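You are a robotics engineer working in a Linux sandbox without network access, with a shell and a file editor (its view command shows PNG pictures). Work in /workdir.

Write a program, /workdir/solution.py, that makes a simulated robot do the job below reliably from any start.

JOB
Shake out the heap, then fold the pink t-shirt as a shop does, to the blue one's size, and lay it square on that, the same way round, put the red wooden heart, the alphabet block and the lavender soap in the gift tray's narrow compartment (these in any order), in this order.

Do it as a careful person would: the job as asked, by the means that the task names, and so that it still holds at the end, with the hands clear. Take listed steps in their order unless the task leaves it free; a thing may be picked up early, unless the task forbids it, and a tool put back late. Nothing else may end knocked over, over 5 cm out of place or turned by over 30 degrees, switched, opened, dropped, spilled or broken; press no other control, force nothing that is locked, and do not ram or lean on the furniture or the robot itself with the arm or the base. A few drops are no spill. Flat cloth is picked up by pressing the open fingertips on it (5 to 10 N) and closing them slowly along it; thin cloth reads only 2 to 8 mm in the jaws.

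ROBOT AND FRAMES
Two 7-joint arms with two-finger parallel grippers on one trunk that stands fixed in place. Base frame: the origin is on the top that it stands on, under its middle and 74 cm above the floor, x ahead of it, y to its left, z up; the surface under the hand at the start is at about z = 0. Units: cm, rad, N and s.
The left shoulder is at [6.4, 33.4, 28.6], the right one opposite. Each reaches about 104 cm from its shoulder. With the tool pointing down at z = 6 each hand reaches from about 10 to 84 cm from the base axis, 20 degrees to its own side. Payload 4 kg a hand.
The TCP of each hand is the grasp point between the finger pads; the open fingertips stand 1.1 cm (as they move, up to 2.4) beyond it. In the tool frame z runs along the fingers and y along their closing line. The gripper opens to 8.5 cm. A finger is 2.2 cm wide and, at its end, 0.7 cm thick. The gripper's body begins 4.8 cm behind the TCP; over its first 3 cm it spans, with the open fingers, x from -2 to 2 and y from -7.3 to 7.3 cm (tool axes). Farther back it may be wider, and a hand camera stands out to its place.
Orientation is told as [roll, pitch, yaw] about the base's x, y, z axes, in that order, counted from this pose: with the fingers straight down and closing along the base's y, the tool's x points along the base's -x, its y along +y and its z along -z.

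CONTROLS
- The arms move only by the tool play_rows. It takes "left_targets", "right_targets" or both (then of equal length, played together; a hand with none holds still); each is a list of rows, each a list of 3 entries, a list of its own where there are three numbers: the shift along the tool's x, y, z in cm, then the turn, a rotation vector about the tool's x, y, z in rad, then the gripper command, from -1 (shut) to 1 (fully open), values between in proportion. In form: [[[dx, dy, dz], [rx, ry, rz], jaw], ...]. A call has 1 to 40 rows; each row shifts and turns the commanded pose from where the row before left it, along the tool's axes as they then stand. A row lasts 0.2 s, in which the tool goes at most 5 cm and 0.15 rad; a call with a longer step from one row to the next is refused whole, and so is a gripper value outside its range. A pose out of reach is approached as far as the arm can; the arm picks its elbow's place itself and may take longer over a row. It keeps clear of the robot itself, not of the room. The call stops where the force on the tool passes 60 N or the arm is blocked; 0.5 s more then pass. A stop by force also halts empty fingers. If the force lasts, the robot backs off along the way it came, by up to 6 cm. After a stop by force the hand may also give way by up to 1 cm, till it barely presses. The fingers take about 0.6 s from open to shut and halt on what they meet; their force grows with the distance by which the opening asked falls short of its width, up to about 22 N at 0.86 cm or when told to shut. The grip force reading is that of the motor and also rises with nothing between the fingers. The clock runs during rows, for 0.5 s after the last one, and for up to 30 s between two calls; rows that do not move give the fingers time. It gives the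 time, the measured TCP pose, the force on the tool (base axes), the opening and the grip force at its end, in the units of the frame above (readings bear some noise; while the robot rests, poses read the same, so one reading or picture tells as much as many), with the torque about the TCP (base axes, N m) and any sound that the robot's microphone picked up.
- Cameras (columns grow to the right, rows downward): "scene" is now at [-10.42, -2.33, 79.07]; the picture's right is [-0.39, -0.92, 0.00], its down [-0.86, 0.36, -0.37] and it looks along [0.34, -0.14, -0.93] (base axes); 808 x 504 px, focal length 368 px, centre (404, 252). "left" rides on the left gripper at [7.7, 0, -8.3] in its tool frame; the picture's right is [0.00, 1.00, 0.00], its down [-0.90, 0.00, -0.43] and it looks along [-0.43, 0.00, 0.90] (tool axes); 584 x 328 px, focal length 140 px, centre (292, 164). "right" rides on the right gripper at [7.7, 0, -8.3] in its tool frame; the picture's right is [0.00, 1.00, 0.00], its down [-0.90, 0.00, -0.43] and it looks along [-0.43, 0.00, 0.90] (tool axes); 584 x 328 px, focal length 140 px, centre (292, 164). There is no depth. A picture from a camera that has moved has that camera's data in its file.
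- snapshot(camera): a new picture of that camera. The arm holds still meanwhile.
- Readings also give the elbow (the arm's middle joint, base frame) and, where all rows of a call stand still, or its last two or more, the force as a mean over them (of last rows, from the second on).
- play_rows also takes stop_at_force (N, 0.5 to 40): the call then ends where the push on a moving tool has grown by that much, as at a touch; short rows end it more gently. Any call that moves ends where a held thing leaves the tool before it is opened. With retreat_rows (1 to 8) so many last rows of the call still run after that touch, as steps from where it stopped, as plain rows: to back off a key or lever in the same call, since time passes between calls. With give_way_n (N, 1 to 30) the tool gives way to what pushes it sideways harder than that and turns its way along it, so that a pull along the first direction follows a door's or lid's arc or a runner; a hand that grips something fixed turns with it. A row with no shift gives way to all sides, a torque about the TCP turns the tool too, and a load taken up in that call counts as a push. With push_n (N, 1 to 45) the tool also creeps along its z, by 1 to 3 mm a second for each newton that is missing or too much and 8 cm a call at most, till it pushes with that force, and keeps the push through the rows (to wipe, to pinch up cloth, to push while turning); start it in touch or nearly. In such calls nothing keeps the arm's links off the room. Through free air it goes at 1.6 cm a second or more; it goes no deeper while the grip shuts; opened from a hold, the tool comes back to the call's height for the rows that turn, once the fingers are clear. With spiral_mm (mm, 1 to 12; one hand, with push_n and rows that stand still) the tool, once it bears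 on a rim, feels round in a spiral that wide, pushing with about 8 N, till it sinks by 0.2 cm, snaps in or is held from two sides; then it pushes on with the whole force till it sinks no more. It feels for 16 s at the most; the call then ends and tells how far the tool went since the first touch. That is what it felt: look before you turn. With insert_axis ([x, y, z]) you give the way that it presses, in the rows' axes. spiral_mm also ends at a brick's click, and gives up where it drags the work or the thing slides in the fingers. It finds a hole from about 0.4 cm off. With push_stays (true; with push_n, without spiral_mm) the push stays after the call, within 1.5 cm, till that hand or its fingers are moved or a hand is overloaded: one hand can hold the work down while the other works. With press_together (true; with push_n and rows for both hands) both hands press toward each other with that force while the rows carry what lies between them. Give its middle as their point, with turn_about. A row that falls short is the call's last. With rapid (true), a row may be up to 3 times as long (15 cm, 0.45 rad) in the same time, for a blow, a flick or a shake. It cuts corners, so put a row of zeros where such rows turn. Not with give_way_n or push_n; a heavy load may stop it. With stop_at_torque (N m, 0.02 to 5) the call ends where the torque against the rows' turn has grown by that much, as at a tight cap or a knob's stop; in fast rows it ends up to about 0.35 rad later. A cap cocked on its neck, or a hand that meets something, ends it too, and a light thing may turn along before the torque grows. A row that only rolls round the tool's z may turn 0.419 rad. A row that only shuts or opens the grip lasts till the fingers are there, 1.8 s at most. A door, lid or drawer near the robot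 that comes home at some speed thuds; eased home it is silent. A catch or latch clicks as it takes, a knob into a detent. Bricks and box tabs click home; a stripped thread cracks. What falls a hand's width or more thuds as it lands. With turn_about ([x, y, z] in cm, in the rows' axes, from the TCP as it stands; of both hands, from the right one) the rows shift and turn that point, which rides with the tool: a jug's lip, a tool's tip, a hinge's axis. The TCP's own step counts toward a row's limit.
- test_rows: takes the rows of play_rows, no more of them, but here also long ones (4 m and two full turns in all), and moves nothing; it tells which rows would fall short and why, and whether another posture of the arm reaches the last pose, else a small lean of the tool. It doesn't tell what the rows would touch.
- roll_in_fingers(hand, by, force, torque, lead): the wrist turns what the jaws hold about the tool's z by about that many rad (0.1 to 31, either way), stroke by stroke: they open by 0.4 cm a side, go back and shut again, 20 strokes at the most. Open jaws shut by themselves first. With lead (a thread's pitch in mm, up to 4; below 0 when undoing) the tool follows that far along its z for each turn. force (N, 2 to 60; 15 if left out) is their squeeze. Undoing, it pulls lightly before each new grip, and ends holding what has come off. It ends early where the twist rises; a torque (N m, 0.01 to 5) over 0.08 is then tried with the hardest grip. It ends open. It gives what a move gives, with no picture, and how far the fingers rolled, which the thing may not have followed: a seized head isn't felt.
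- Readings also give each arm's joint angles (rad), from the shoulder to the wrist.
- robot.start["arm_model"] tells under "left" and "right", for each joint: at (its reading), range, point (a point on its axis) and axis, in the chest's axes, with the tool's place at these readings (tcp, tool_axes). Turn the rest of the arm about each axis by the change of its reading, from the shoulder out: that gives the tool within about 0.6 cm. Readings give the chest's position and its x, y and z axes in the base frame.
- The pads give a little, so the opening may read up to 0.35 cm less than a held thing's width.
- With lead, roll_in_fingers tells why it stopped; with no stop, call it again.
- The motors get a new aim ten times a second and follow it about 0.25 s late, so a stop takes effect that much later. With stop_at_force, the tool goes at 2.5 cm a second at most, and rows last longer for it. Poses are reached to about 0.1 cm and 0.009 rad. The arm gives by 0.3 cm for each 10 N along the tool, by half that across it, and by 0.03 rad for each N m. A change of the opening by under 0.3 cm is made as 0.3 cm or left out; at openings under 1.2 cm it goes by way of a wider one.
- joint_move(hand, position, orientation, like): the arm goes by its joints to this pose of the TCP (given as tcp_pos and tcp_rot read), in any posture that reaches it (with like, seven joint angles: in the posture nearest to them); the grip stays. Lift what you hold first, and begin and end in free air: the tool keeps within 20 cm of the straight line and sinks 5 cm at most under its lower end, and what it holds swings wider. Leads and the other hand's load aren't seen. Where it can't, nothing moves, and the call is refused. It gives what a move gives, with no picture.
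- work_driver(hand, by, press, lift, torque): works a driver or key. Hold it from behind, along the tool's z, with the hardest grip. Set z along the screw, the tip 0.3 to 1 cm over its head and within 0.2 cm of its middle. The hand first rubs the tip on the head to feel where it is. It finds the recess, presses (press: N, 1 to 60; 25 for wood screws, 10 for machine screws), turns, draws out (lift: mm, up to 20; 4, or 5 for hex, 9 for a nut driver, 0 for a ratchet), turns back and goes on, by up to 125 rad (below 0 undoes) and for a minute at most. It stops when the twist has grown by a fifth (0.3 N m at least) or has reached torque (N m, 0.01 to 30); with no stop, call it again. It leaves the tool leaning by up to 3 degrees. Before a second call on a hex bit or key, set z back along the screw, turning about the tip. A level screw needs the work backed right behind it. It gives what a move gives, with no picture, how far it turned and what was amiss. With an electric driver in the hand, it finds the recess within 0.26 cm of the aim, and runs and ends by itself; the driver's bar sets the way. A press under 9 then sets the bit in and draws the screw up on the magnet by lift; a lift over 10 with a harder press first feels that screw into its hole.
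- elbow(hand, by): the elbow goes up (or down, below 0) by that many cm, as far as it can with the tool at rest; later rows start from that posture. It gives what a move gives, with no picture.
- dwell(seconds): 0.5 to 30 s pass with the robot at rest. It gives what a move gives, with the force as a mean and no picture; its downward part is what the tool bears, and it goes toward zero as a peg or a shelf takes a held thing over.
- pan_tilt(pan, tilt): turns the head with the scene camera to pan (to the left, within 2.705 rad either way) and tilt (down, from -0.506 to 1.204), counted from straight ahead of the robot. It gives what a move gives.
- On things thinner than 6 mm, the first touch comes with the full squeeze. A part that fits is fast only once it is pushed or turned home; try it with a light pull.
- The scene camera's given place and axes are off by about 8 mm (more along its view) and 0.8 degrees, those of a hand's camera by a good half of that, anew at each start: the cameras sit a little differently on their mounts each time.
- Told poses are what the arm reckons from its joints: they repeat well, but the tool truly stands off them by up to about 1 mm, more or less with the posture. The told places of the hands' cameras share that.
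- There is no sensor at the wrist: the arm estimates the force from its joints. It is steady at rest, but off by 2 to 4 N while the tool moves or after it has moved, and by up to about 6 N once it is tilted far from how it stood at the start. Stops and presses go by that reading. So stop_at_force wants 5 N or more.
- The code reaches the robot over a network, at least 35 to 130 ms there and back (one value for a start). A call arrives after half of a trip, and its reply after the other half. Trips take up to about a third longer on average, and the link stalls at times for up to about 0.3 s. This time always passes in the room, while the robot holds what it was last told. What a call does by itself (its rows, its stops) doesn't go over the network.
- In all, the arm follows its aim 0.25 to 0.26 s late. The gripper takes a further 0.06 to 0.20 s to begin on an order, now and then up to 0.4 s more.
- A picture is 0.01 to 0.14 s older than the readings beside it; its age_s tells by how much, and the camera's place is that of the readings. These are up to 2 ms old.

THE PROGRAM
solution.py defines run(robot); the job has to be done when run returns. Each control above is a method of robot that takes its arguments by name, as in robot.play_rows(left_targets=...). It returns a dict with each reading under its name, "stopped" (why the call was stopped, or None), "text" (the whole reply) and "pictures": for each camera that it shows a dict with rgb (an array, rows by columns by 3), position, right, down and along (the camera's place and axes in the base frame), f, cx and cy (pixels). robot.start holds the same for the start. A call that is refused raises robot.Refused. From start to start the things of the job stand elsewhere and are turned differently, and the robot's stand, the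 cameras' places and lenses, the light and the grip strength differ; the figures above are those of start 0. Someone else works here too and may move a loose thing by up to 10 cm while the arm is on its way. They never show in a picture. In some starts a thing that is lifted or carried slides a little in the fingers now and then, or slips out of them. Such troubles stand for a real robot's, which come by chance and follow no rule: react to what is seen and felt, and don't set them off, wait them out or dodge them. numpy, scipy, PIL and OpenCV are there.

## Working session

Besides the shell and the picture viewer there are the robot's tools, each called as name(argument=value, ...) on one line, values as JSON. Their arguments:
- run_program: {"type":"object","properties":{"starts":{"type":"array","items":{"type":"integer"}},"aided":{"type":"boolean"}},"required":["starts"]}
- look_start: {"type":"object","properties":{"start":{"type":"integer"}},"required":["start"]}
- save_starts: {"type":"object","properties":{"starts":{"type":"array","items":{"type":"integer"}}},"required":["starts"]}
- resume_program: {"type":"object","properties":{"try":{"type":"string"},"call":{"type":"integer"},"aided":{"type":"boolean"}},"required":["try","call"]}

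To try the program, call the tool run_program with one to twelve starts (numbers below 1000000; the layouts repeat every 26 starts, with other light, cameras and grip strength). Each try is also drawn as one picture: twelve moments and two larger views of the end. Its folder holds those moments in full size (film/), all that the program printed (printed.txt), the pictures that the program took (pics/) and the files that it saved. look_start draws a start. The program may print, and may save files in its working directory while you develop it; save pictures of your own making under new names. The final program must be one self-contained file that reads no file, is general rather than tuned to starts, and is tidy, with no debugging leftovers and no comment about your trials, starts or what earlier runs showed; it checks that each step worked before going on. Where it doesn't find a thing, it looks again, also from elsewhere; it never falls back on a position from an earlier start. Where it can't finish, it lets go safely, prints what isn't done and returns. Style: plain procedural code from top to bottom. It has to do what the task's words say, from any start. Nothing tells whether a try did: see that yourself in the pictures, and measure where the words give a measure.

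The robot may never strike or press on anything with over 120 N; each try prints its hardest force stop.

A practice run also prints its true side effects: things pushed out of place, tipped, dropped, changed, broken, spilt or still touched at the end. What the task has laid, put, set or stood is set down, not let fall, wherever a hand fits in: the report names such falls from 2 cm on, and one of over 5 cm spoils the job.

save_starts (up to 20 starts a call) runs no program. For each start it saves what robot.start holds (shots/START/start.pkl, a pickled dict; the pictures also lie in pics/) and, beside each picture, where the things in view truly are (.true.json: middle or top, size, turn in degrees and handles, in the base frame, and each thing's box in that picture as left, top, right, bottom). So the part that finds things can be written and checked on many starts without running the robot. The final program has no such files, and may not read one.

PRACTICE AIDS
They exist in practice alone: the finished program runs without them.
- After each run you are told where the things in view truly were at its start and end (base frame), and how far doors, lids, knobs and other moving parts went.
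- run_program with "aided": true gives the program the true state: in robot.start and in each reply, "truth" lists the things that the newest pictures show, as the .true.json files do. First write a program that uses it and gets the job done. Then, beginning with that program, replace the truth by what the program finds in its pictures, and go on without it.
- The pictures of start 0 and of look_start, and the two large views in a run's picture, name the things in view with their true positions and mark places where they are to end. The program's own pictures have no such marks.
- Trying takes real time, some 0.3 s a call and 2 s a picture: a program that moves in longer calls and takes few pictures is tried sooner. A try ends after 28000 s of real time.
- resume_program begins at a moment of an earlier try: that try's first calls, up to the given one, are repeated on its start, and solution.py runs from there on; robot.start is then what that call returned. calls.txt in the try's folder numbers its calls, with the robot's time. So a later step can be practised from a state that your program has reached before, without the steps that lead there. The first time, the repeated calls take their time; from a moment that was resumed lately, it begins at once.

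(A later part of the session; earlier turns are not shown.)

View /workdir/out/m.png

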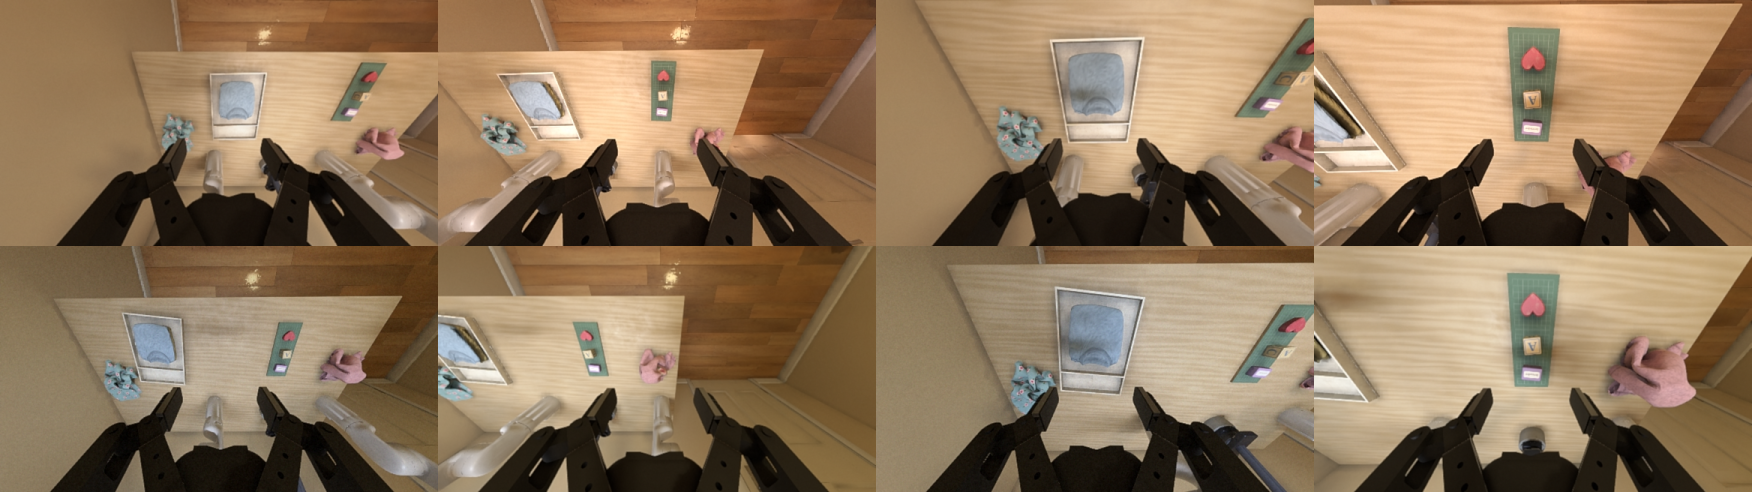

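```bash
cd /workdir; ls; ls src tools runs | head -100; cat src/a_head.py src/b_move.py src/dbg.py
```

```text
out
pics
runs
shots
solution.py
src
start0
tools
runs:
002_start1
004_start1
005_start1
005_start12
005_start18
005_start19
005_start3
005_start5
006_start1
006_start12
006_start18
006_start19
006_start20
006_start25
006_start3
006_start5
007_start1
007_start12
007_start18
007_start19
007_start20
007_start23
007_start25
007_start5
008_start20
009_start20
010_start20
011_start20
012_start20
013_start20
014_start20
015_start0
015_start10
015_start13
015_start14
015_start15
015_start16
015_start17
015_start2
015_start21
015_start4
015_start6
015_start8

src:
a_head.py
b_move.py
dbg.py

tools:
base.py
e1.py
e10.py
e11.py
e2.py
e3.py
e4.py
e5.py
e6.py
e7.py
e8.py
e9.py
fold.py
kin.py
layouts.py
mont.py
mv.py
mv2.py
mv3.py
sheet0.py
st.py
states.py
vis.py
"""Shake out the pink t-shirt, fold it, lay it on the blue one and fill the tray's narrow compartment.

Lengths are in cm and angles in rad, in the base frame. A frame on the table is (x, y, heading);
within it a point is (to the right, ahead). A shirt's frame has its origin in the middle of the
hem and heads toward the collar.
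"""
import itertools

import cv2
import numpy as np
from scipy import ndimage
from scipy.spatial.distance import cdist
from scipy.spatial.transform import Rotation

SIDE = {"left": 1, "right": -1}
OTHER = {"left": "right", "right": "left"}
SHOULDER = {side: np.array([6.0, 33.0 * sign, 28.6]) for side, sign in SIDE.items()}
UPPER_ARM, FOREARM, HAND = 42.1, 31.4, 33.35  # the hand counts from the wrist to the shut fingertips
TIP = 2.4                                     # shut fingertips beyond the TCP
OPEN = 8.5
UP = np.array([0.0, 0.0, 1.0])
FINGERS_DOWN = np.diag([-1.0, 1.0, -1.0])

now = {}  # the robot, its last readings, the hands' aims and what is known of the table


class Trouble(Exception):
    """A step did not go as it should."""


# ---------------------------------------------------------------- geometry

def unit(v):
    v = np.asarray(v, float)
    return v / max(np.linalg.norm(v), 1e-9)


def wrap(angle, period=2 * np.pi):
    return (angle + period / 2) % period - period / 2


def bearing(v):
    return np.arctan2(v[1], v[0])


def ahead(heading):
    return np.array([np.cos(heading), np.sin(heading)])


def across(heading):
    return np.array([np.sin(heading), -np.cos(heading)])


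def from_frame(points, frame):
    return frame[:2] + np.asarray(points, float) @ [across(frame[2]), ahead(frame[2])]


def to_frame(points, frame):
    return (np.asarray(points, float) - frame[:2]) @ np.c_[across(frame[2]), ahead(frame[2])]


# ---------------------------------------------------------------- moving the hands
# A hand's aim is [x, y, z of the fingertips, yaw, lean x, lean y, opening]. At yaw pi the jaws close
# along y and the camera is on the far side; the lean is the way, and the angle, that the wrist tilts.

def call(name, **arguments):
    reply = getattr(now["robot"], name)(**arguments)
    if "left_tcp_pos" in reply:
        now["reading"] = reply
    return reply


def reading(side, name):
    return np.array(now["reading"][side + "_" + name])


def measured_pose(side):
    turn = Rotation.from_euler("xyz", reading(side, "tcp_rot")).as_matrix()
    return reading(side, "tcp_pos"), turn @ FINGERS_DOWN


def fingertips(side):
    position, axes = measured_pose(side)
    return position + TIP * axes[:, 2]


def jaw(opening):
    return float(np.clip(2 * opening / OPEN - 1, -1, 1))


def wrist_way(lean):
    angle = np.linalg.norm(lean)
    return np.r_[unit(lean) * np.sin(angle), np.cos(angle)]


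def natural_yaw(side, wrist):
    return np.pi + bearing(wrist - SHOULDER[side])


def reachable_axes(side, aim, outward=0.0):
    """Tool axes for an aim, leaned and turned back as far as the arm's joints need it."""
    tip, lean = aim[:3], aim[4:6] + [0, SIDE[side] * outward]
    for _ in range(3):
        arm = tip + HAND * wrist_way(lean) - SHOULDER[side]
        nearest = np.interp(arm[2], [8, 25], [26.5, 35])
        missing = np.sqrt(max(nearest ** 2 - arm[1] ** 2, 0)) - arm[0]
        lean = lean + [max(missing, 0) / HAND, 0]
    way, back = wrist_way(lean), SHOULDER[side] - tip
    length, back = np.linalg.norm(back), unit(back)
    least = min((length ** 2 + HAND ** 2 - 70.0 ** 2) / (2 * length * HAND), 1.0)
    if way @ back < least:
        way = back * least + unit(way - back * (way @ back)) * np.sqrt(1 - least ** 2)
    natural = natural_yaw(side, tip + HAND * way)
    yaw = np.clip(aim[3], natural - 2.8, natural + 2.8)
    tilt = unit(np.cross(UP, way)) * np.arccos(np.clip(way[2], -1, 1))
    return (Rotation.from_rotvec(tilt) * Rotation.from_rotvec(UP * yaw)).as_matrix() @ FINGERS_DOWN


def arm_spheres(side, aim, axes):
    """Middles and radii of spheres that cover an arm, with some room to spare."""
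    tip, (x, y, z) = aim[:3], axes.T
    shoulder, wrist = SHOULDER[side], tip - HAND * z
    span, line = np.linalg.norm(wrist - shoulder), unit(wrist - shoulder)
    along = min((UPPER_ARM ** 2 - FOREARM ** 2 + span ** 2) / (2 * span), UPPER_ARM)
    elbow = shoulder + line * along + unit(UP - line * line[2]) * np.sqrt(UPPER_ARM ** 2 - along ** 2)
    knuckle = y * (aim[6] / 3 + 3)
    links = [(shoulder - 25 * UP, shoulder, 7.0), (shoulder, elbow, 7.0), (elbow, wrist, 6.3),
             (wrist, tip - 17 * z, 5.6), (tip - 17 * z, tip - 9 * z, 4.6),
             (tip - 7 * z - knuckle, tip - 7 * z + knuckle, 2.0), (tip - 11 * z, tip - 11 * z + 7.7 * x, 2.6)]
    return np.vstack([np.linspace(a, b, 9) for a, b, _ in links]), np.repeat([r for _, _, r in links], 9)


def clear_axes(aims, moving):
    """Tool axes for both hands, the moving ones leaned apart till the arms clear each other.

    Also gives the lean that this took and the overlap that is left."""
    best = None
    for outward in np.arange(0, 0.61, 0.04):
        axes = {side: reachable_axes(side, aims[side], outward * (side in moving)) for side in SIDE}
        (a, a_radii), (b, b_radii) = (arm_spheres(side, aims[side], axes[side]) for side in SIDE)
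        overlap = max(0.0, -(cdist(a, b) - a_radii[:, None] - b_radii).min())
        if best is None or overlap < best[2] - 0.02:
            best = axes, outward, overlap
        if overlap == 0:
            break
    return best


def to(xy=None, z=None, yaw=None, lean=None, opening=None, rows=1):
    """A waypoint; what is left out stays as it is."""
    x, y = (None, None) if xy is None else xy
    lean_x, lean_y = (None, None) if lean is None else lean
    return np.array([x, y, z, yaw, lean_x, lean_y, opening], float), rows


def rows_between(start, end, opening, count):
    turn = Rotation.from_matrix(start[1].T @ end[1]).as_rotvec() / count
    rows = []
    for k in range(count):
        axes = start[1] @ Rotation.from_rotvec(turn * k).as_matrix()
        rows.append([(axes.T @ (end[0] - start[0]) / count).tolist(), turn.tolist(), jaw(opening)])
    return rows


def move(paths, step=4.5, **options):
    """Play waypoints for one hand or for both together; raises Trouble unless they arrive."""
    aims = now["aim"]
    poses = {side: measured_pose(side) for side in paths}
    rows = {side: [] for side in paths}
    for waypoints in zip(*paths.values()):
        starts = {side: aims[side] for side in paths}
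        ends = {side: np.where(np.isnan(w), aims[side], w) for side, (w, _) in zip(paths, waypoints)}
        count = max([least for _, least in waypoints]
                    + [np.linalg.norm((ends[s] - starts[s])[:3]) / step * 1.04 for s in paths]
                    + [np.linalg.norm((ends[s] - starts[s])[3:6]) / 0.135 for s in paths])
        for share in np.linspace(0, 1, int(np.ceil(count)) + 1)[1:]:
            aims.update({side: starts[side] + share * (ends[side] - starts[side]) for side in paths})
            axes = clear_axes(aims, paths)[0]
            nexts = {side: (aims[side][:3] - TIP * axes[side][:, 2], axes[side]) for side in paths}
            parts = max(max(np.linalg.norm(nexts[s][0] - poses[s][0]) / (step * 1.05), 0.5,
                            Rotation.from_matrix(poses[s][1].T @ axes[s]).magnitude() / 0.148) for s in paths)
            for side in paths:
                rows[side] += rows_between(poses[side], nexts[side], aims[side][6], int(np.ceil(parts)))
            poses = nexts
    stopped = None
    for first in range(0, len(rows[side]), 40):
        stopped = call("play_rows", **{s + "_targets": rows[s][first:first + 40] for s in paths}, **options)["stopped"]
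        if stopped:
            break
    short = max(np.linalg.norm(fingertips(side) - aims[side][:3]) for side in paths)
    if stopped or short > 2.0:
        for side in paths:
            aims[side][:3] = fingertips(side)
        if "stop_at_force" not in options:
            raise Trouble(stopped or "a hand fell short by %.0f cm" % short)
    return stopped


def move_both(waypoints, **options):
    return move({side: waypoints for side in SIDE}, **options)


def take_posture():
    """Bring both arms into their working posture, high over the table with the elbows up."""
    waiting = ["right", "left", "right"]
    for side in waiting:
        aim = np.array([44.0, 30.0 * SIDE[side], 38.0, np.pi, 0, 0, OPEN])
        if np.linalg.norm(fingertips(side) - aim[:3]) > 0.5 or side not in now["aim"]:
            try:
                call("joint_move", hand=side, position=(aim[:3] + TIP * UP).tolist(), orientation=[0, 0, np.pi],
                     like=[0.08, 0.2, 0, 1.3, 0, 1.6, -0.08])
            except now["robot"].Refused:
                continue
        now["aim"][side] = aim
    if len(now["aim"]) < 2:
        raise Trouble("an arm does not reach its working posture")
    move_both([to(opening=OPEN)])


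import os, pickle, time, builtins, sys
np.set_printoptions(precision=1, suppress=True, linewidth=220)
_log = open('log.txt', 'w', buffering=1) if 'runs' in os.getcwd() else sys.stdout
def log(*a):
    builtins.print("[%d %.0f]" % (now.get('n', 0), now['reading']['clock'] if 'reading' in now else 0), *[round(float(x), 2) if isinstance(x, (float, np.floating)) else x for x in a], file=_log)
_call = call
def call(name, **kw):
    now['n'] = now.get('n', 0) + 1
    r = _call(name, **kw)
    for t in r.get('truth') or []:
        now.setdefault('truth', {})[t['name']] = t
    if r.get('stopped') and 'stop_at_force' not in kw: log('STOP', r['stopped'])
    return r
def true(name):
    return next((t for n, t in now.get('truth', {}).items() if name in n), None)
def keep(tag, *things):
    pickle.dump((things, now.get('truth'), now.get('tint')), open("s%03d_%s.pkl" % (now['n'], tag), 'wb'))
def hands(tag):
    log(tag, *["%s:%s F%s o%s g%s" % (s[0], fingertips(s), reading(s, 'contact_force'), reading(s, 'opening'), reading(s, 'gripper_force')) for s in SIDE])
```

```bash
cd /workdir; cat tools/vis.py tools/fold.py tools/e10.py; cat solution.py | tail -80
```

```text
def chroma(pic,sig=0.8):
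    im=cv2.GaussianBlur(pic['rgb'].astype(np.float32),(0,0),sig)+4
    L=np.log(im); return L[...,0]-L[...,1],L[...,2]-L[...,1],im.mean(2)
def rays(pic,u,v):
    u=np.asarray(u,float)[...,None];v=np.asarray(v,float)[...,None]
    d=pic['along']+(u+.5-pic['cx'])/pic['f']*pic['right']+(v+.5-pic['cy'])/pic['f']*pic['down']
    return d/np.linalg.norm(d,axis=-1,keepdims=True)
def on_plane(pic,u,v,z=0):
    d=rays(pic,u,v); return pic['position']+d*((z-pic['position'][2])/d[...,2])[...,None]
def project(pic,P):
    d=np.asarray(P,float)-pic['position']; w=np.maximum(d@pic['along'],1e-3)
    return pic['cx']-.5+pic['f']*(d@pic['right'])/w,pic['cy']-.5+pic['f']*(d@pic['down'])/w
def pink(pic):
    a,b,v=chroma(pic); m=((a+b>0.22)&(a+b<0.85)&(a-b>0.05)&(a<0.8)&(v>22)).astype(np.uint8)
    m=cv2.morphologyEx(m,cv2.MORPH_OPEN,np.ones((3,3),np.uint8))
    n,lab,st,_=cv2.connectedComponentsWithStats(m)
    if n<2: return m>0
    return lab==1+np.argmax(st[1:,4])
def lowest_ray(pic,axis):
    v,u=np.nonzero(pink(pic)); d=rays(pic,u,v); dist=np.linalg.norm(axis[:2]-pic['position'][:2])
    z=pic['position'][2]+dist*d[:,2]/np.linalg.norm(d[:,:2],axis=1)
    k=z<z.min()+0.7; r=d[k].mean(0); return pic['position'],r/np.linalg.norm(r)
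def meet(lines):
    A=sum(np.eye(3)-np.outer(d,d) for o,d in lines); b=sum((np.eye(3)-np.outer(d,d))@o for o,d in lines)
    p=np.linalg.solve(A,b); return p,max(np.linalg.norm(np.cross(p-o,d)) for o,d in lines)
def ortho(pic,x0=-5,x1=62,y0=-70,y1=75,res=4,z=0):
    X,Y=np.meshgrid(x1-(np.arange(int((x1-x0)*res))+.5)/res,y1-(np.arange(int((y1-y0)*res))+.5)/res,indexing='ij')
    u,v=project(pic,np.dstack([X,Y,X*0+z]))
    return cv2.remap(pic['rgb'],u.astype(np.float32),v.astype(np.float32),cv2.INTER_CUBIC)
X1,Y1,RES=62,75,4
def cell(i,j): return np.stack([X1-(np.asarray(i)+.5)/RES,Y1-(np.asarray(j)+.5)/RES],-1)
def shirt_pts(pic,z=0.7):
    o=ortho(pic,z=z); m=pink({'rgb':o}); return cell(*np.nonzero(m)),o
def edge_seen(h,p,out,reach=3.0):
    pic=snap(h); m=pink(pic); side=np.array([-out[1],out[0]]); t=np.arange(-reach,reach,0.1)
    P=p+t[:,None,None]*out+np.linspace(-0.9,0.9,7)[None,:,None]*side
    u,v=project(pic,np.dstack([P,np.full(P.shape[:2],0.6)]))
    f=m[np.clip(v.round().astype(int),0,327),np.clip(u.round().astype(int),0,583)].mean(1)
    k=np.nonzero(f>0.5)[0]
    d=t[k.max()] if len(k) else 0; print('   edge shift',h,round(d,2))
    return p+out*d
def tighten(hs):
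    call('play_rows',**{h+'_targets':[[[0,0,0],[0,0,0],j] for j in (jaw_of(0.35),-1)] for h in hs})
def pinch_edge(T,w=4.,bite=2.5,z=0.,force=7):
    """T: hand->(edge point,outward,yaw,lean); returns where the cloth leaves the fingers"""
    move({h:[W(z=max(8,hand(h)[2])),W(p+o*(w/2-bite),z+8,yaw,lean,w)] for h,(p,o,yaw,lean) in T.items()})
    E={h:edge_seen(h,p,o) for h,(p,o,yaw,lean) in T.items()}
    move({h:[W(E[h]+o*(w/2-bite),z+3.5),W(z=z+0.2+np.linalg.norm(hand(h)[4:6]),n=2)] for h,(p,o,yaw,lean) in T.items()}); note('down')
    rows={}
    for h,(p,o,yaw,lean) in T.items():
        s=(pose(h)[1].T@np.r_[-o,0]*w/2/4).tolist()
        rows[h+'_targets']=[[[0,0,0],[0,0,0],jaw_of(w)]]*2+[[s,[0,0,0],jaw_of(w*k/4)] for k in (3,2,1,0)]+[[[0,0,0],[0,0,0],-1]]; S['jaw'][h]=-1
    call('play_rows',push_n=force,**rows); note('pinched')
    move({h:[W(z=z+1.5,n=2)] for h in T})
    weak=[h for h in T if S['r'][h+'_gripper_force']<15]
    if weak: tighten(weak)
    note('lifted')
    return {h:E[h]-T[h][1]*bite for h in T}
def let_go(D,z,w=1.8,far=3.5):
    move({h:[W(w=w,n=2),W(n=1),W(hand(h)[:2]+d*far*.6,z+0.4,n=3),W(hand(h)[:2]+d*far,z+1.5,n=2),W(z=z+7)] for h,d in D.items()})
def side_fold(f,s,C,line=7.0):
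    L=local(C,f); u,v=axes(f[2]); u=u*s
    tip=L[np.argmax(s*L[:,0])]; y0=L[abs(s*L[:,0]-9.5)<0.6,1].min()+1.8
    G=np.array([[s*(s*L[abs(L[:,1]-y)<0.6,0]).max(),y] for y in (y0,tip[1]-0.3)]); print(G)
    P=place(G,f); far=int(np.argmax(P[:,0])); fh='left' if P[:,1].mean()>0 else 'right'
    K={fh:far,OT[fh]:1-far}
    T={h:(P[k],u,yaw_for(h,P[k],u),np.zeros(2)) for h,k in K.items()}
    E=pinch_edge(T); paths={}
    for h in K:
        g=local(E[h],f); r=s*g[0]-line; paths[h]=[]
        for a in np.linspace(0,np.pi,9)[2:]:
            paths[h].append(W(place([s*(line+r*np.cos(a)),g[1]],f),1.2+0.7*r*np.sin(a),lean=-u*0.7*a/np.pi,n=2))
    move(paths); note('folded'); snap('scene')
    let_go({h:-u for h in K},1.2)
def strip_frame(C,a0):
    (cx,cy),(w,h),a=cv2.minAreaRect(C.astype(np.float32)); a=np.radians(a)
    a=a0+(a-a0+np.pi/4)%(np.pi/2)-np.pi/4; f=np.array([cx,cy,a]); L=local(C,f)
    return f,L
def near_corners(f,L,x0,**kw):
    u,v=axes(f[2]); T={}
    for h in SG:
        x=-SG[h]*x0; T[h]=(place([x,L[abs(L[:,0]-x)<0.5,1].min()],f),-v,1.5*np.pi+f[2],-SG[h]*u*0.2)
    E=pinch_edge(T,**kw); return T,{h:local(E[h],f) for h in E}
def hem_fold(C,a0,length):
    f,L=strip_frame(C,a0); u,v=axes(f[2]); top=L[:,1].max(); print('strip',f,L.min(0),L.max(0))
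    T,G=near_corners(f,L,5.8); line=top-length+1; paths={}
    for h,g in G.items():
        r=line-g[1]; paths[h]=[]
        for a in np.linspace(0,np.pi,9)[1:]:
            y,l=turned(*T[h][2:],-np.r_[u,0]*0.6*a/np.pi)
            paths[h].append(W(place([g[0],line-r*np.cos(a)-1.5*a/np.pi],f),1.2+1.0*a/np.pi+0.7*r*np.sin(a),y,l,n=2))
    move(paths); note('folded'); snap('scene')
    let_go({h:v for h in G},2.2)
def carry_I(C,a0,blue,ab):
    f,L=strip_frame(C,a0); u,v=axes(f[2]); print('packet',f,L.min(0),L.max(0)); top=L[:,1].max()
    T,G=near_corners(f,L,6.0,w=4.5,bite=3); ln=top-np.mean([g[1] for g in G.values()]); ub,vb=axes(ab)
    move({h:[W(place(G[h],f)+v*a,z,n=2) for a,z in [(1,4),(4,9),(9,15),(12,24)]] for h in SG}); note('up'); snap('scene'); snap('left')
    def at(h,a,z,phi,n=3):
        y,l=turned(1.5*np.pi+ab,-SG[h]*ub*0.2,-np.r_[ub,0]*phi)
        return W(blue+ub*G[h][0]+vb*((ln+2.5)/2-2.5-a),4.5+z,y,l,n=n)
    move({h:[at(h,ln+1,ln+5,0)] for h in SG},step=3); snap('scene')
    move({h:[at(h,a,z,l) for a,z,l in [(ln+1,ln,0),(ln*.75,ln*.78,.15),(ln*.45,ln*.52,.3),(ln*.2,ln*.27,.45),(0,1.2,.6)]] for h in SG}); note('laid'); snap('scene')
    let_go({h:vb for h in SG},5.7,w=2.4)
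    move({h:[W(z=16)] for h in SG})
def finish():
    move({'right':[W(PARK['right'],20,np.pi,(0,0))],'left':[W([36,45],24,np.pi,(0,0),8.5)]}); p=snap('left'); t=tr('end'); pickle.dump((p,t),open('end.pkl','wb')); snap('scene')
    move({'left':[W([42,25],9,np.pi*0.5,(0,-0.6),8.5)]}); snap('left')
def shake(hs,n=2,amp=10):
    move({h:[W(z=hand(h)[2]-amp),W(z=hand(h)[2])]*n for h in hs},step=14,rapid=True)
def both(x,yc,z,d,**k): return {h:[W([x,yc+SG[h]*d/2],z,**k)] for h in SG}
def spread(yc,d,dmax,x=38):
    move({h:[W(z=13)] for h in SG}); move(both(x,yc,36,d,lean=(0,0)))
    pull=lambda:S['r']['left_contact_force'][1]-S['r']['right_contact_force'][1]
    f0=pull()
    while d<dmax:
        d+=1.2; move(both(x,yc,36,d))
        if pull()-f0<-7: break
    print('span',d,pull()-f0); d-=0.8; move(both(x,yc,36,d)); return d
def score(tag):
    t=truth(); c=np.array(t['own_corners'])[:,:2]; o=c[:2].mean(0); v=unit(np.array(t['neck'][:2])-o); f=np.r_[o,np.arctan2(v[1],v[0])]
    print('SCORE',tag,local(c,f).tolist().__repr__()[:0],local(c,f).ravel(),local(t['neck'][:2],f),t['lies_open'],t['top_z']); return f,c
def relay_hem(f,c,C,yc,sh):
    u,v=axes(f[2]); L=local(C,f); T={}
    for h in SG:
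        x=(SG[h]*-local(c[:2],f)[:,0]).max()*-SG[h]+SG[h]*1.4; T[h]=(place([x,L[abs(L[:,0]-x)<0.6,1].min()],f),-v,np.pi+SG[h]*np.pi/2+f[2],np.zeros(2))
    E=pinch_edge(T); d=spread(yc,18,26)
    if sh: shake(SG)
    snap('scene')
    move({h:[W([x,yc+SG[h]*d/2],z) for x,z in [(53,32),(49,20),(40,10),(30,4),(23.5,0.7)]] for h in SG})
    let_go({h:np.array([-1,0]) for h in SG},0.4)
def relay_shoulder(f,c,C,yc,sh,x0):
    u,v=axes(f[2]); L=local(C,f); T={}
    for h in SG:
        x=-SG[h]*x0; T[h]=(place([x,L[abs(L[:,0]-x)<0.6,1].max()],f),v,np.pi+SG[h]*np.pi/2+f[2],np.zeros(2))
    E=pinch_edge(T); d=spread(yc,2*x0-3,2*x0+4,34)
    if sh: shake(SG)
    snap('scene')
    move({h:[W([x,yc+SG[h]*d/2],z,lean=(l,0)) for x,z,l in [(20,27,0),(23,18,0),(30,10,.1),(39,4,.3),(45,0.8,.6)]] for h in SG})
    let_go({h:np.array([1,0]) for h in SG},0.6)
def run(robot):
    init(robot); t0=time.time(); yc=6
    C=overhead('flat',[36,5]); f,c=score('start')
    for k,(kind,sh,x0) in enumerate([('s',1,11),('s',0,13.5),('h',0,0),('s',0,11),('h',1,0),('s',1,13.5)]):
        if kind=='h': relay_hem(f,c,C,yc,sh)
        else: relay_shoulder(f,c,C,yc,sh,x0)
        C=overhead(f'{kind}{sh}_{x0}',[36,5]); f,c=score((kind,sh,x0))
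    print('wall',time.time()-t0)
    poses = {side: measured_pose(side) for side in paths}
    rows = {side: [] for side in paths}
    for waypoints in zip(*paths.values()):
        starts = {side: aims[side] for side in paths}
        ends = {side: np.where(np.isnan(w), aims[side], w) for side, (w, _) in zip(paths, waypoints)}
        count = max([least for _, least in waypoints]
                    + [np.linalg.norm((ends[s] - starts[s])[:3]) / step * 1.04 for s in paths]
                    + [np.linalg.norm((ends[s] - starts[s])[3:6]) / 0.135 for s in paths])
        for share in np.linspace(0, 1, int(np.ceil(count)) + 1)[1:]:
            aims.update({side: starts[side] + share * (ends[side] - starts[side]) for side in paths})
            axes = clear_axes(aims, paths)[0]
            nexts = {side: (aims[side][:3] - TIP * axes[side][:, 2], axes[side]) for side in paths}
            parts = max(max(np.linalg.norm(nexts[s][0] - poses[s][0]) / (step * 1.05), 0.5,
                            Rotation.from_matrix(poses[s][1].T @ axes[s]).magnitude() / 0.148) for s in paths)
            for side in paths:
                rows[side] += rows_between(poses[side], nexts[side], aims[side][6], int(np.ceil(parts)))
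            poses = nexts
    stopped = None
    for first in range(0, len(rows[side]), 40):
        stopped = call("play_rows", **{s + "_targets": rows[s][first:first + 40] for s in paths}, **options)["stopped"]
        if stopped:
            break
    short = max(np.linalg.norm(fingertips(side) - aims[side][:3]) for side in paths)
    if stopped or short > 2.0:
        for side in paths:
            aims[side][:3] = fingertips(side)
        if "stop_at_force" not in options:
            raise Trouble(stopped or "a hand fell short by %.0f cm" % short)
    return stopped


def move_both(waypoints, **options):
    return move({side: waypoints for side in SIDE}, **options)


def take_posture():
    """Bring both arms into their working posture, high over the table with the elbows up."""
    waiting = ["right", "left", "right"]
    for side in waiting:
        aim = np.array([44.0, 30.0 * SIDE[side], 38.0, np.pi, 0, 0, OPEN])
        if np.linalg.norm(fingertips(side) - aim[:3]) > 0.5 or side not in now["aim"]:
            try:
                call("joint_move", hand=side, position=(aim[:3] + TIP * UP).tolist(), orientation=[0, 0, np.pi],
                     like=[0.08, 0.2, 0, 1.3, 0, 1.6, -0.08])
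            except now["robot"].Refused:
                continue
        now["aim"][side] = aim
    if len(now["aim"]) < 2:
        raise Trouble("an arm does not reach its working posture")
    move_both([to(opening=OPEN)])


import os, pickle, time, builtins, sys
np.set_printoptions(precision=1, suppress=True, linewidth=220)
_log = open('log.txt', 'w', buffering=1) if 'runs' in os.getcwd() else sys.stdout
def log(*a):
    builtins.print("[%d %.0f]" % (now.get('n', 0), now['reading']['clock'] if 'reading' in now else 0), *[round(float(x), 2) if isinstance(x, (float, np.floating)) else x for x in a], file=_log)
_call = call
def call(name, **kw):
    now['n'] = now.get('n', 0) + 1
    r = _call(name, **kw)
    for t in r.get('truth') or []:
        now.setdefault('truth', {})[t['name']] = t
    if r.get('stopped') and 'stop_at_force' not in kw: log('STOP', r['stopped'])
    return r
def true(name):
    return next((t for n, t in now.get('truth', {}).items() if name in n), None)
def keep(tag, *things):
    pickle.dump((things, now.get('truth'), now.get('tint')), open("s%03d_%s.pkl" % (now['n'], tag), 'wb'))
def hands(tag):
    log(tag, *["%s:%s F%s o%s g%s" % (s[0], fingertips(s), reading(s, 'contact_force'), reading(s, 'opening'), reading(s, 'gripper_force')) for s in SIDE])
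def run(robot):
    now.update(robot=robot, reading=robot.start, aim={})
    snap=lambda c:call('snapshot',camera=c)['pictures'][c]
    take_posture(); hands('posture'); log(reading('left','joint angles'),reading('right','joint angles'))
    call('pan_tilt',pan=0,tilt=1.0)
    keep('survey',*[snap(c) for c in ('left','right','scene')])
    k=true('compartment'); b=np.array(true('block')['centre'][:2]); c=np.array(k['top'][:2])+ahead(np.radians(k['yaw']-90))*12
    move({'left':[to(c+[2,0],24)]}); keep('tray',snap('left'))
    move({'left':[to([44,38],24)],'right':[to(b+[-2,0],16)]}); keep('board',snap('right')); hands('end')
```

```bash
cd /workdir; cat tools/e7.py tools/e8.py | head -220; cat tools/mont.py tools/states.py; ls runs/007_start20 runs/015_start0; cat shots/0/pics/000_scene.true.json | head -c 2500
```

```text
def strip_frame(C,a0):
    (cx,cy),(w,h),a=cv2.minAreaRect(C.astype(np.float32)); a=np.radians(a)
    a=a0+(a-a0+np.pi/4)%(np.pi/2)-np.pi/4; f=np.array([cx,cy,a]); L=local(C,f)
    return f,L
def pair(f,G,w):
    u,v=axes(f[2]); T={h:(place(G[h],f),1.5*np.pi+f[2],-SG[h]*u*0.22) for h in SG}
    pinch(T,w=w); return T
def hem_fold(C,a0,length):
    f,L=strip_frame(C,a0); u,v=axes(f[2]); top=L[:,1].max(); print('strip',f,L.min(0),L.max(0))
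    G={}
    for h in SG:
        x=-SG[h]*5.5; G[h]=np.array([x,L[abs(L[:,0]-x)<0.5,1].min()+1.0])
    T=pair(f,G,3.5); line=top-length; paths={}
    for h,g in G.items():
        r=line-g[1]; paths[h]=[]
        for a in np.linspace(0,np.pi,9)[1:]:
            y,l=turned(*T[h][1:],-np.r_[u,0]*0.6*a/np.pi)
            paths[h].append(W(place([g[0],line-r*np.cos(a)],f),1.8*a/np.pi+0.75*r*np.sin(a),y,l,n=2))
    move(paths); note('folded'); snap('scene')
    move({h:[W(w=1.8,n=2),W(n=2),W(hand(h)[:2]+v*3,4.5,n=3)] for h in G})
def carry_I(C,a0,blue,ab):
    f,L=strip_frame(C,a0); u,v=axes(f[2]); print('packet',f,L.min(0),L.max(0)); top=L[:,1].max()
    G={}
    for h in SG:
        x=-SG[h]*5.8; G[h]=np.array([x,L[abs(L[:,0]-x)<0.5,1].min()+1.2])
    T=pair(f,G,5); ln=top-np.mean([g[1] for g in G.values()]); ub,vb=axes(ab)
    move({h:[W(T[h][0]+v*a,z,n=2) for a,z in [(1,4),(4,10),(9,16),(13,26)]] for h in SG}); note('up'); snap('scene'); snap('left')
    def at(h,a,z,phi,n=3):
        y,l=turned(1.5*np.pi+ab,-SG[h]*ub*0.22,-np.r_[ub,0]*phi)
        return W(blue+ub*G[h][0]+vb*((ln+1.2)/2-1.2-a),4.5+z,y,l,n=n)
    move({h:[at(h,ln+1,ln+6,0)] for h in SG},step=3); snap('scene')
    move({h:[at(h,a,z,l) for a,z,l in [(ln+1,ln-0.5,0),(ln*.75,ln*.75,.15),(ln*.45,ln*.5,.3),(ln*.2,ln*.25,.45),(0,1.2,.6)]] for h in SG}); note('laid'); snap('scene')
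    move({h:[W(w=2.2,n=2),W(n=2),W(hand(h)[:2]+vb*2.5,8,n=3),W(z=16)] for h in SG})
def finish():
    move({'right':[W(PARK['right'],20,np.pi,(0,0))],'left':[W([36,45],24,np.pi,(0,0),8.5)]}); p=snap('left'); t=tr('end'); pickle.dump((p,t),open('end.pkl','wb')); snap('scene')
    move({'left':[W([42,25],9,np.pi*0.5,(0,-0.6),8.5)]}); snap('left')
def run(robot):
    init(robot); t0=time.time()
    r=call('test_rows',left_targets=[[[0,0,0],[0,0,0],0],[[0,-70,0],[0,0,0],0]],right_targets=[[[0,0,0],[0,0,0],0]]*2); print(r)
    r=call('test_rows',left_targets=[[[0,0,-3],[0,0,0],0]]); print(r)
    C=overhead('f2',[36,5],z=22); hem_fold(C,-0.1,17.3)
    C=overhead('f3',[42,5],z=18)
    carry_I(C,-0.1,np.array([40.1,45.8]),np.radians(13)); finish()
    print('wall',time.time()-t0)
def row(h,js,**kw):
    r=call('play_rows',**{h+'_targets':[[[0,0,0],[0,0,0],jaw_of(w)] for w in js]},**kw); S['jaw'][h]=jaw_of(js[-1]); note(str(js)+str(kw)); print('      ',[l for l in r['text'].split('\n') if not l.startswith(('left','right','chest','head','clock'))])
def run(robot):
    init(robot); t0=time.time(); h='left'
    move({'right':[W([22,-3],7,np.pi*1.5,(0,-0.75),8.5)],h:[W([23,11.5],9,1.5*np.pi,(0,0),4)]}); snap('right'); snap('left')
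    move({h:[W(z=2),W(z=0.1,n=2)]}); note('down'); snap('right'); snap('left')
    row(h,[4,4],push_n=7); snap('right')
    row(h,[3,2],push_n=7); snap('right')
    row(h,[1,0],push_n=7); snap('right'); snap('left')
    row(h,[0,0]); 
    move({h:[W(z=4,n=3)]}); note('up'); snap('right'); snap('left')
    row(h,[0.4,0]); snap('right')
    move({h:[W(z=1,n=3)]}); row(h,[2]); snap('right'); row(h,[4]); snap('right')
    move({h:[W(z=9,n=3)]}); snap('right'); snap('left')
    print('wall',time.time()-t0)
import sys,cv2,numpy as np,glob,os
# usage: mont.py out cols scale files...
out,cols,sc=sys.argv[1],int(sys.argv[2]),float(sys.argv[3]); fs=sys.argv[4:]
ims=[]
for f in fs:
    crop=None
    if '@' in f: f,c=f.split('@'); crop=list(map(int,c.split(',')))
    im=cv2.imread(f)
    if crop: im=im[crop[1]:crop[3],crop[0]:crop[2]]
    im=cv2.resize(im,None,fx=sc,fy=sc,interpolation=cv2.INTER_CUBIC if sc>1 else cv2.INTER_AREA)
    p=f.split('/'); lab=(p[-3] if p[-2] in('pics','film') else p[-2] if len(p)>1 else '')+' '+p[-1][:-4]
    cv2.putText(im,lab,(4,14),0,0.45,(0,0,0),3);cv2.putText(im,lab,(4,14),0,0.45,(0,255,255),1); ims.append(im)
H=max(i.shape[0] for i in ims);W=max(i.shape[1] for i in ims)
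rows=(len(ims)+cols-1)//cols
M=np.zeros((rows*H,cols*W,3),np.uint8)
for k,i in enumerate(ims): M[k//cols*H:k//cols*H+i.shape[0],k%cols*W:k%cols*W+i.shape[1]]=i
cv2.imwrite(out,M); print(M.shape)
exec(open('tools/base.py').read()); exec(open('tools/vis.py').read())
import glob
# usage: states.py run res [tags]
run=sys.argv[1]; res=float(sys.argv[2]); rows=[]
for d in sorted(glob.glob(f'runs/{run}_start*'),key=lambda s:int(s.split('start')[1])):
    row=[]
    for f in sorted(glob.glob(d+'/s*.pkl')):
        if len(sys.argv)>3 and not any(a in f.split('/')[-1] for a in sys.argv[3:]): continue
        p,t=pickle.load(open(f,'rb'))[:2]
        o=ortho(p,8,58,-20,32,res,0.7)[:,:,::-1].copy()
        if t:
            for q,c in zip(t['own_corners']+[t['neck']],[(0,255,0)]*2+[(255,0,0)]*2+[(0,255,255)]): cv2.circle(o,(int((32-q[1])*res),int((58-q[0])*res)),3,c,1)
        cv2.putText(o,d.split('start')[1]+' '+f.split('/')[-1][:-4]+(' %.2f'%t['lies_open'] if t else ''),(2,12),0,0.4,(255,255,255),1); row.append(o)
    if row: rows.append(row)
if max(map(len,rows))<=2: a=sum(rows,[]); n=int(1900//a[0].shape[1]); rows=[a[i:i+n] for i in range(0,len(a),n)]
n=max(map(len,rows)); M=np.vstack([np.hstack(r+[r[0]*0]*(n-len(r))) for r in rows]); cv2.imwrite('out/m.png',M); print(M.shape)
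runs/007_start20:
calls.txt
film
film.png
log.txt
pics
printed.txt
s014_rope1.pkl
s022_rope2.pkl
s030_rope3.pkl
s043_diag.pkl
s055_flat.pkl
solution.py

runs/015_start0:
calls.txt
film
film.png
log.txt
pics
printed.txt
s007_survey.pkl
s009_tray.pkl
s011_board.pkl
solution.py
{"time_s": 0.0, "things": [{"name": "pink baby t-shirt", "centre": [16.9, -55.7, 3.4], "corners": [[22.7, -65.1, 1.5], [24.9, -50.0, 1.1], [8.9, -50.5, 1.9], [9.2, -60.6, 0.8]], "top_z": 11.3, "own_corners": [[21.4, -51.5, 0.2], [18.5, -53.4, 0.2], [8.5, -51.1, 0.6], [21.1, -64.6, 0.1]], "lies_open": 0.23, "neck": [9.2, -60.6, 0.8], "box": [525, 168, 598, 223]}, {"name": "red wooden heart", "centre": [50.1, -32.4, 1.7], "size": [4.7, 4.0, 1.8], "yaw": 88.0, "tilt": 0, "foot_top_z": [0.8, 2.6], "box": [413, 121, 430, 137]}, {"name": "gift tray's narrow compartment", "top": [23.6, 22.1, 0.5], "size": [22.0, 7.4], "yaw": 91.0}, {"name": "alphabet block", "centre": [42.4, -32.2, 2.6], "size": [3.6, 3.6, 3.6], "yaw": 94.0, "tilt": 0, "foot_top_z": [0.8, 4.4], "box": [422, 136, 442, 159]}, {"name": "lavender soap", "centre": [34.8, -32.0, 1.9], "size": [5.0, 3.6, 2.2], "yaw": 83.0, "tilt": 0, "foot_top_z": [0.8, 3.0], "box": [432, 163, 456, 183]}, {"name": "small green board", "centre": [42.4, -32.2, 0.4], "size": [10.0, 26.0, 0.8], "yaw": 88.0, "tilt": 0, "foot_top_z": [0.0, 0.8], "box": [396, 111, 470, 200]}, {"name": "folded blue baby t-shirt", "centre": [39.7, 22.6, 3.5], "size": [16.3, 17.8, 2.0], "yaw": 92.0, "tilt": 0, "foot_top_z": [2.5, 4.5], "box": [183, 195, 261, 273]}]}
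```

View /workdir/start0/pics/000_scene.png

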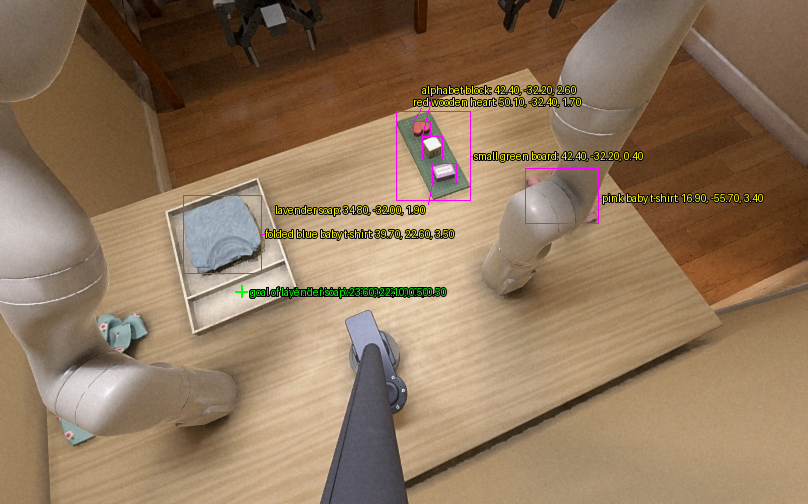

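```bash
cd /workdir; diff <(cat tools/base.py) <(head -c 100000 runs/007_start20/solution.py) | grep -c '^>' ; cat tools/e4.py 2>/dev/null | head -90; echo ------; cat tools/layouts.py; python3 tools/layouts.py 2>/dev/null | head -40
```

```text
133
def park(hs=('left','right')):
    play({h:[([*pose(h)[0][:2],max(14,pose(h)[0][2])],None,None),(PARK[h],DN,None)] for h in hs})
def look(tag):
    p=snap('scene'); t=tr(tag); P,o=shirt_pts(p)
    pickle.dump((p,t),open(f"s{S['n']:03d}_{tag}.pkl",'wb')); return P,t
def lay1(A,yc):
    p=pose(A)[0]
    play({A:[([p[0],p[1],20],None,None),([40,yc,42],DN,None)]}); show('up')
    shake([A])
    play({A:[([x,yc,z],None,None) for x,z in [(48,38),(46,30),(38,18),(28,9),(17,4)]]}); show('laid')
    go(A,jaw=0); park([A])
def lay2(yc,dmax):
    a,b=pose('left')[0],pose('right')[0]; d=np.linalg.norm(a-b)
    play({h:[([*pose(h)[0][:2],15],None,None),([38,yc+SG[h]*max(d,16)/2,38],down(np.pi),None)] for h in SG}); show('up2'); d=max(d,16)
    f0=np.array(S['r']['left_contact_force'])-S['r']['right_contact_force']
    while d<dmax:
        d+=1.5; go2([38,yc+d/2,38],[38,yc-d/2,38]); f=np.array(S['r']['left_contact_force'])-S['r']['right_contact_force']; print(d,f,f0,S['r']['left_opening'],S['r']['right_opening'])
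        if f[1]-f0[1]<-10: break
    d-=1.5;go2([38,yc+d/2,38],[38,yc-d/2,38])
    shake(['left','right']); snap('scene'); tr('spread')
    return d
def run(robot):
    init(robot); S['model']=robot.start['arm_model']; t0=time.time()
    c=np.array([t for t in robot.start['truth'] if 'pink' in t['name']][0]['centre'])
    for h in ('right','left'): jmove(h,PARK[h],DN); show()
    call('pan_tilt',pan=0,tilt=1.1); snap('scene'); snap('right'); snap('left')
    A='right'; yc=7
    play({A:[([c[0],c[1],20],None,1),([c[0],c[1],5.],None,None)]}); go(A,jaw=-1); show('pick')
    lay1(A,yc); P,t=look('rope1')
    for k in (2,3):
        tip=P[P[:,0]>P[:,0].max()-0.7].mean(0); near=P[np.linalg.norm(P-tip,axis=1)<3].mean(0)
        print('tip',tip,near); pinch({A:(near,closing([0,1]))},w=5)
        lay1(A,yc); P,t=look(f'rope{k}')
    T={}
    for h,s in (('left',1),('right',-1)):
        tip=P[s*P[:,0]>(s*P[:,0]).max()-0.7].mean(0); near=P[np.linalg.norm(P-tip,axis=1)<3].mean(0); T[h]=(near,closing([0,1]))
    pinch(T,w=5); d=lay2(yc,42)
    play({h:[([x,yc+SG[h]*d/2,z],None,None) for x,z in [(48,28),(45,16),(36,8),(24,3.5)]] for h in SG}); show('laid')
    go2(None,None,jl=0,jr=0); park(); P,t=look('diag')
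    H=np.array(t['own_corners'][:2])[:,:2]; H=H[np.argsort(-H[:,1])]; T={}
    for h,q in zip(SG,H):
        near=P[np.linalg.norm(P-q,axis=1)<3].mean(0); T[h]=(near,closing([1,0]))
    pinch(T,w=5); d=lay2(yc,30)
    play({h:[([x,yc+SG[h]*d/2,z],None,None) for x,z in [(50,34),(46,22),(36,12),(26,6),(17,3.5)]] for h in SG}); show('laid')
    go2(None,None,jl=0,jr=0); park(); P,t=look('flat')
    go('right',[30,yc,22]); snap('right')
    print('wall',time.time()-t0)
------
import json,numpy as np,cv2,pickle
def rect(c,size,yaw):
    a=np.radians(yaw); u=np.array([np.cos(a),np.sin(a)]); v=np.array([-u[1],u[0]])
    return np.array([np.array(c[:2])+sx*u*size[0]/2+sy*v*size[1]/2 for sx,sy in((1,1),(1,-1),(-1,-1),(-1,1))])
def things(s):
    T={}
    for c in ['scene','left','right']:
        for t in json.load(open(f'shots/{s}/pics/000_{c}.true.json'))['things']: T[t['name']]=t
    k=T["gift tray's narrow compartment"]; a=np.radians(k['yaw']-90)
    T['tray']=dict(centre=np.array(k['top'][:2])+11.8*np.array([np.cos(a),np.sin(a)]),size=[23,32],yaw=k['yaw'])
    if 'small green board' not in T: T['small green board']=dict(centre=T['alphabet block']['centre'],size=[10,26],yaw=T['red wooden heart']['yaw'])
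    return T
```

```bash
cd /workdir; python3 tools/states.py 007 3.2
```

```text
(1280, 830, 3)
```

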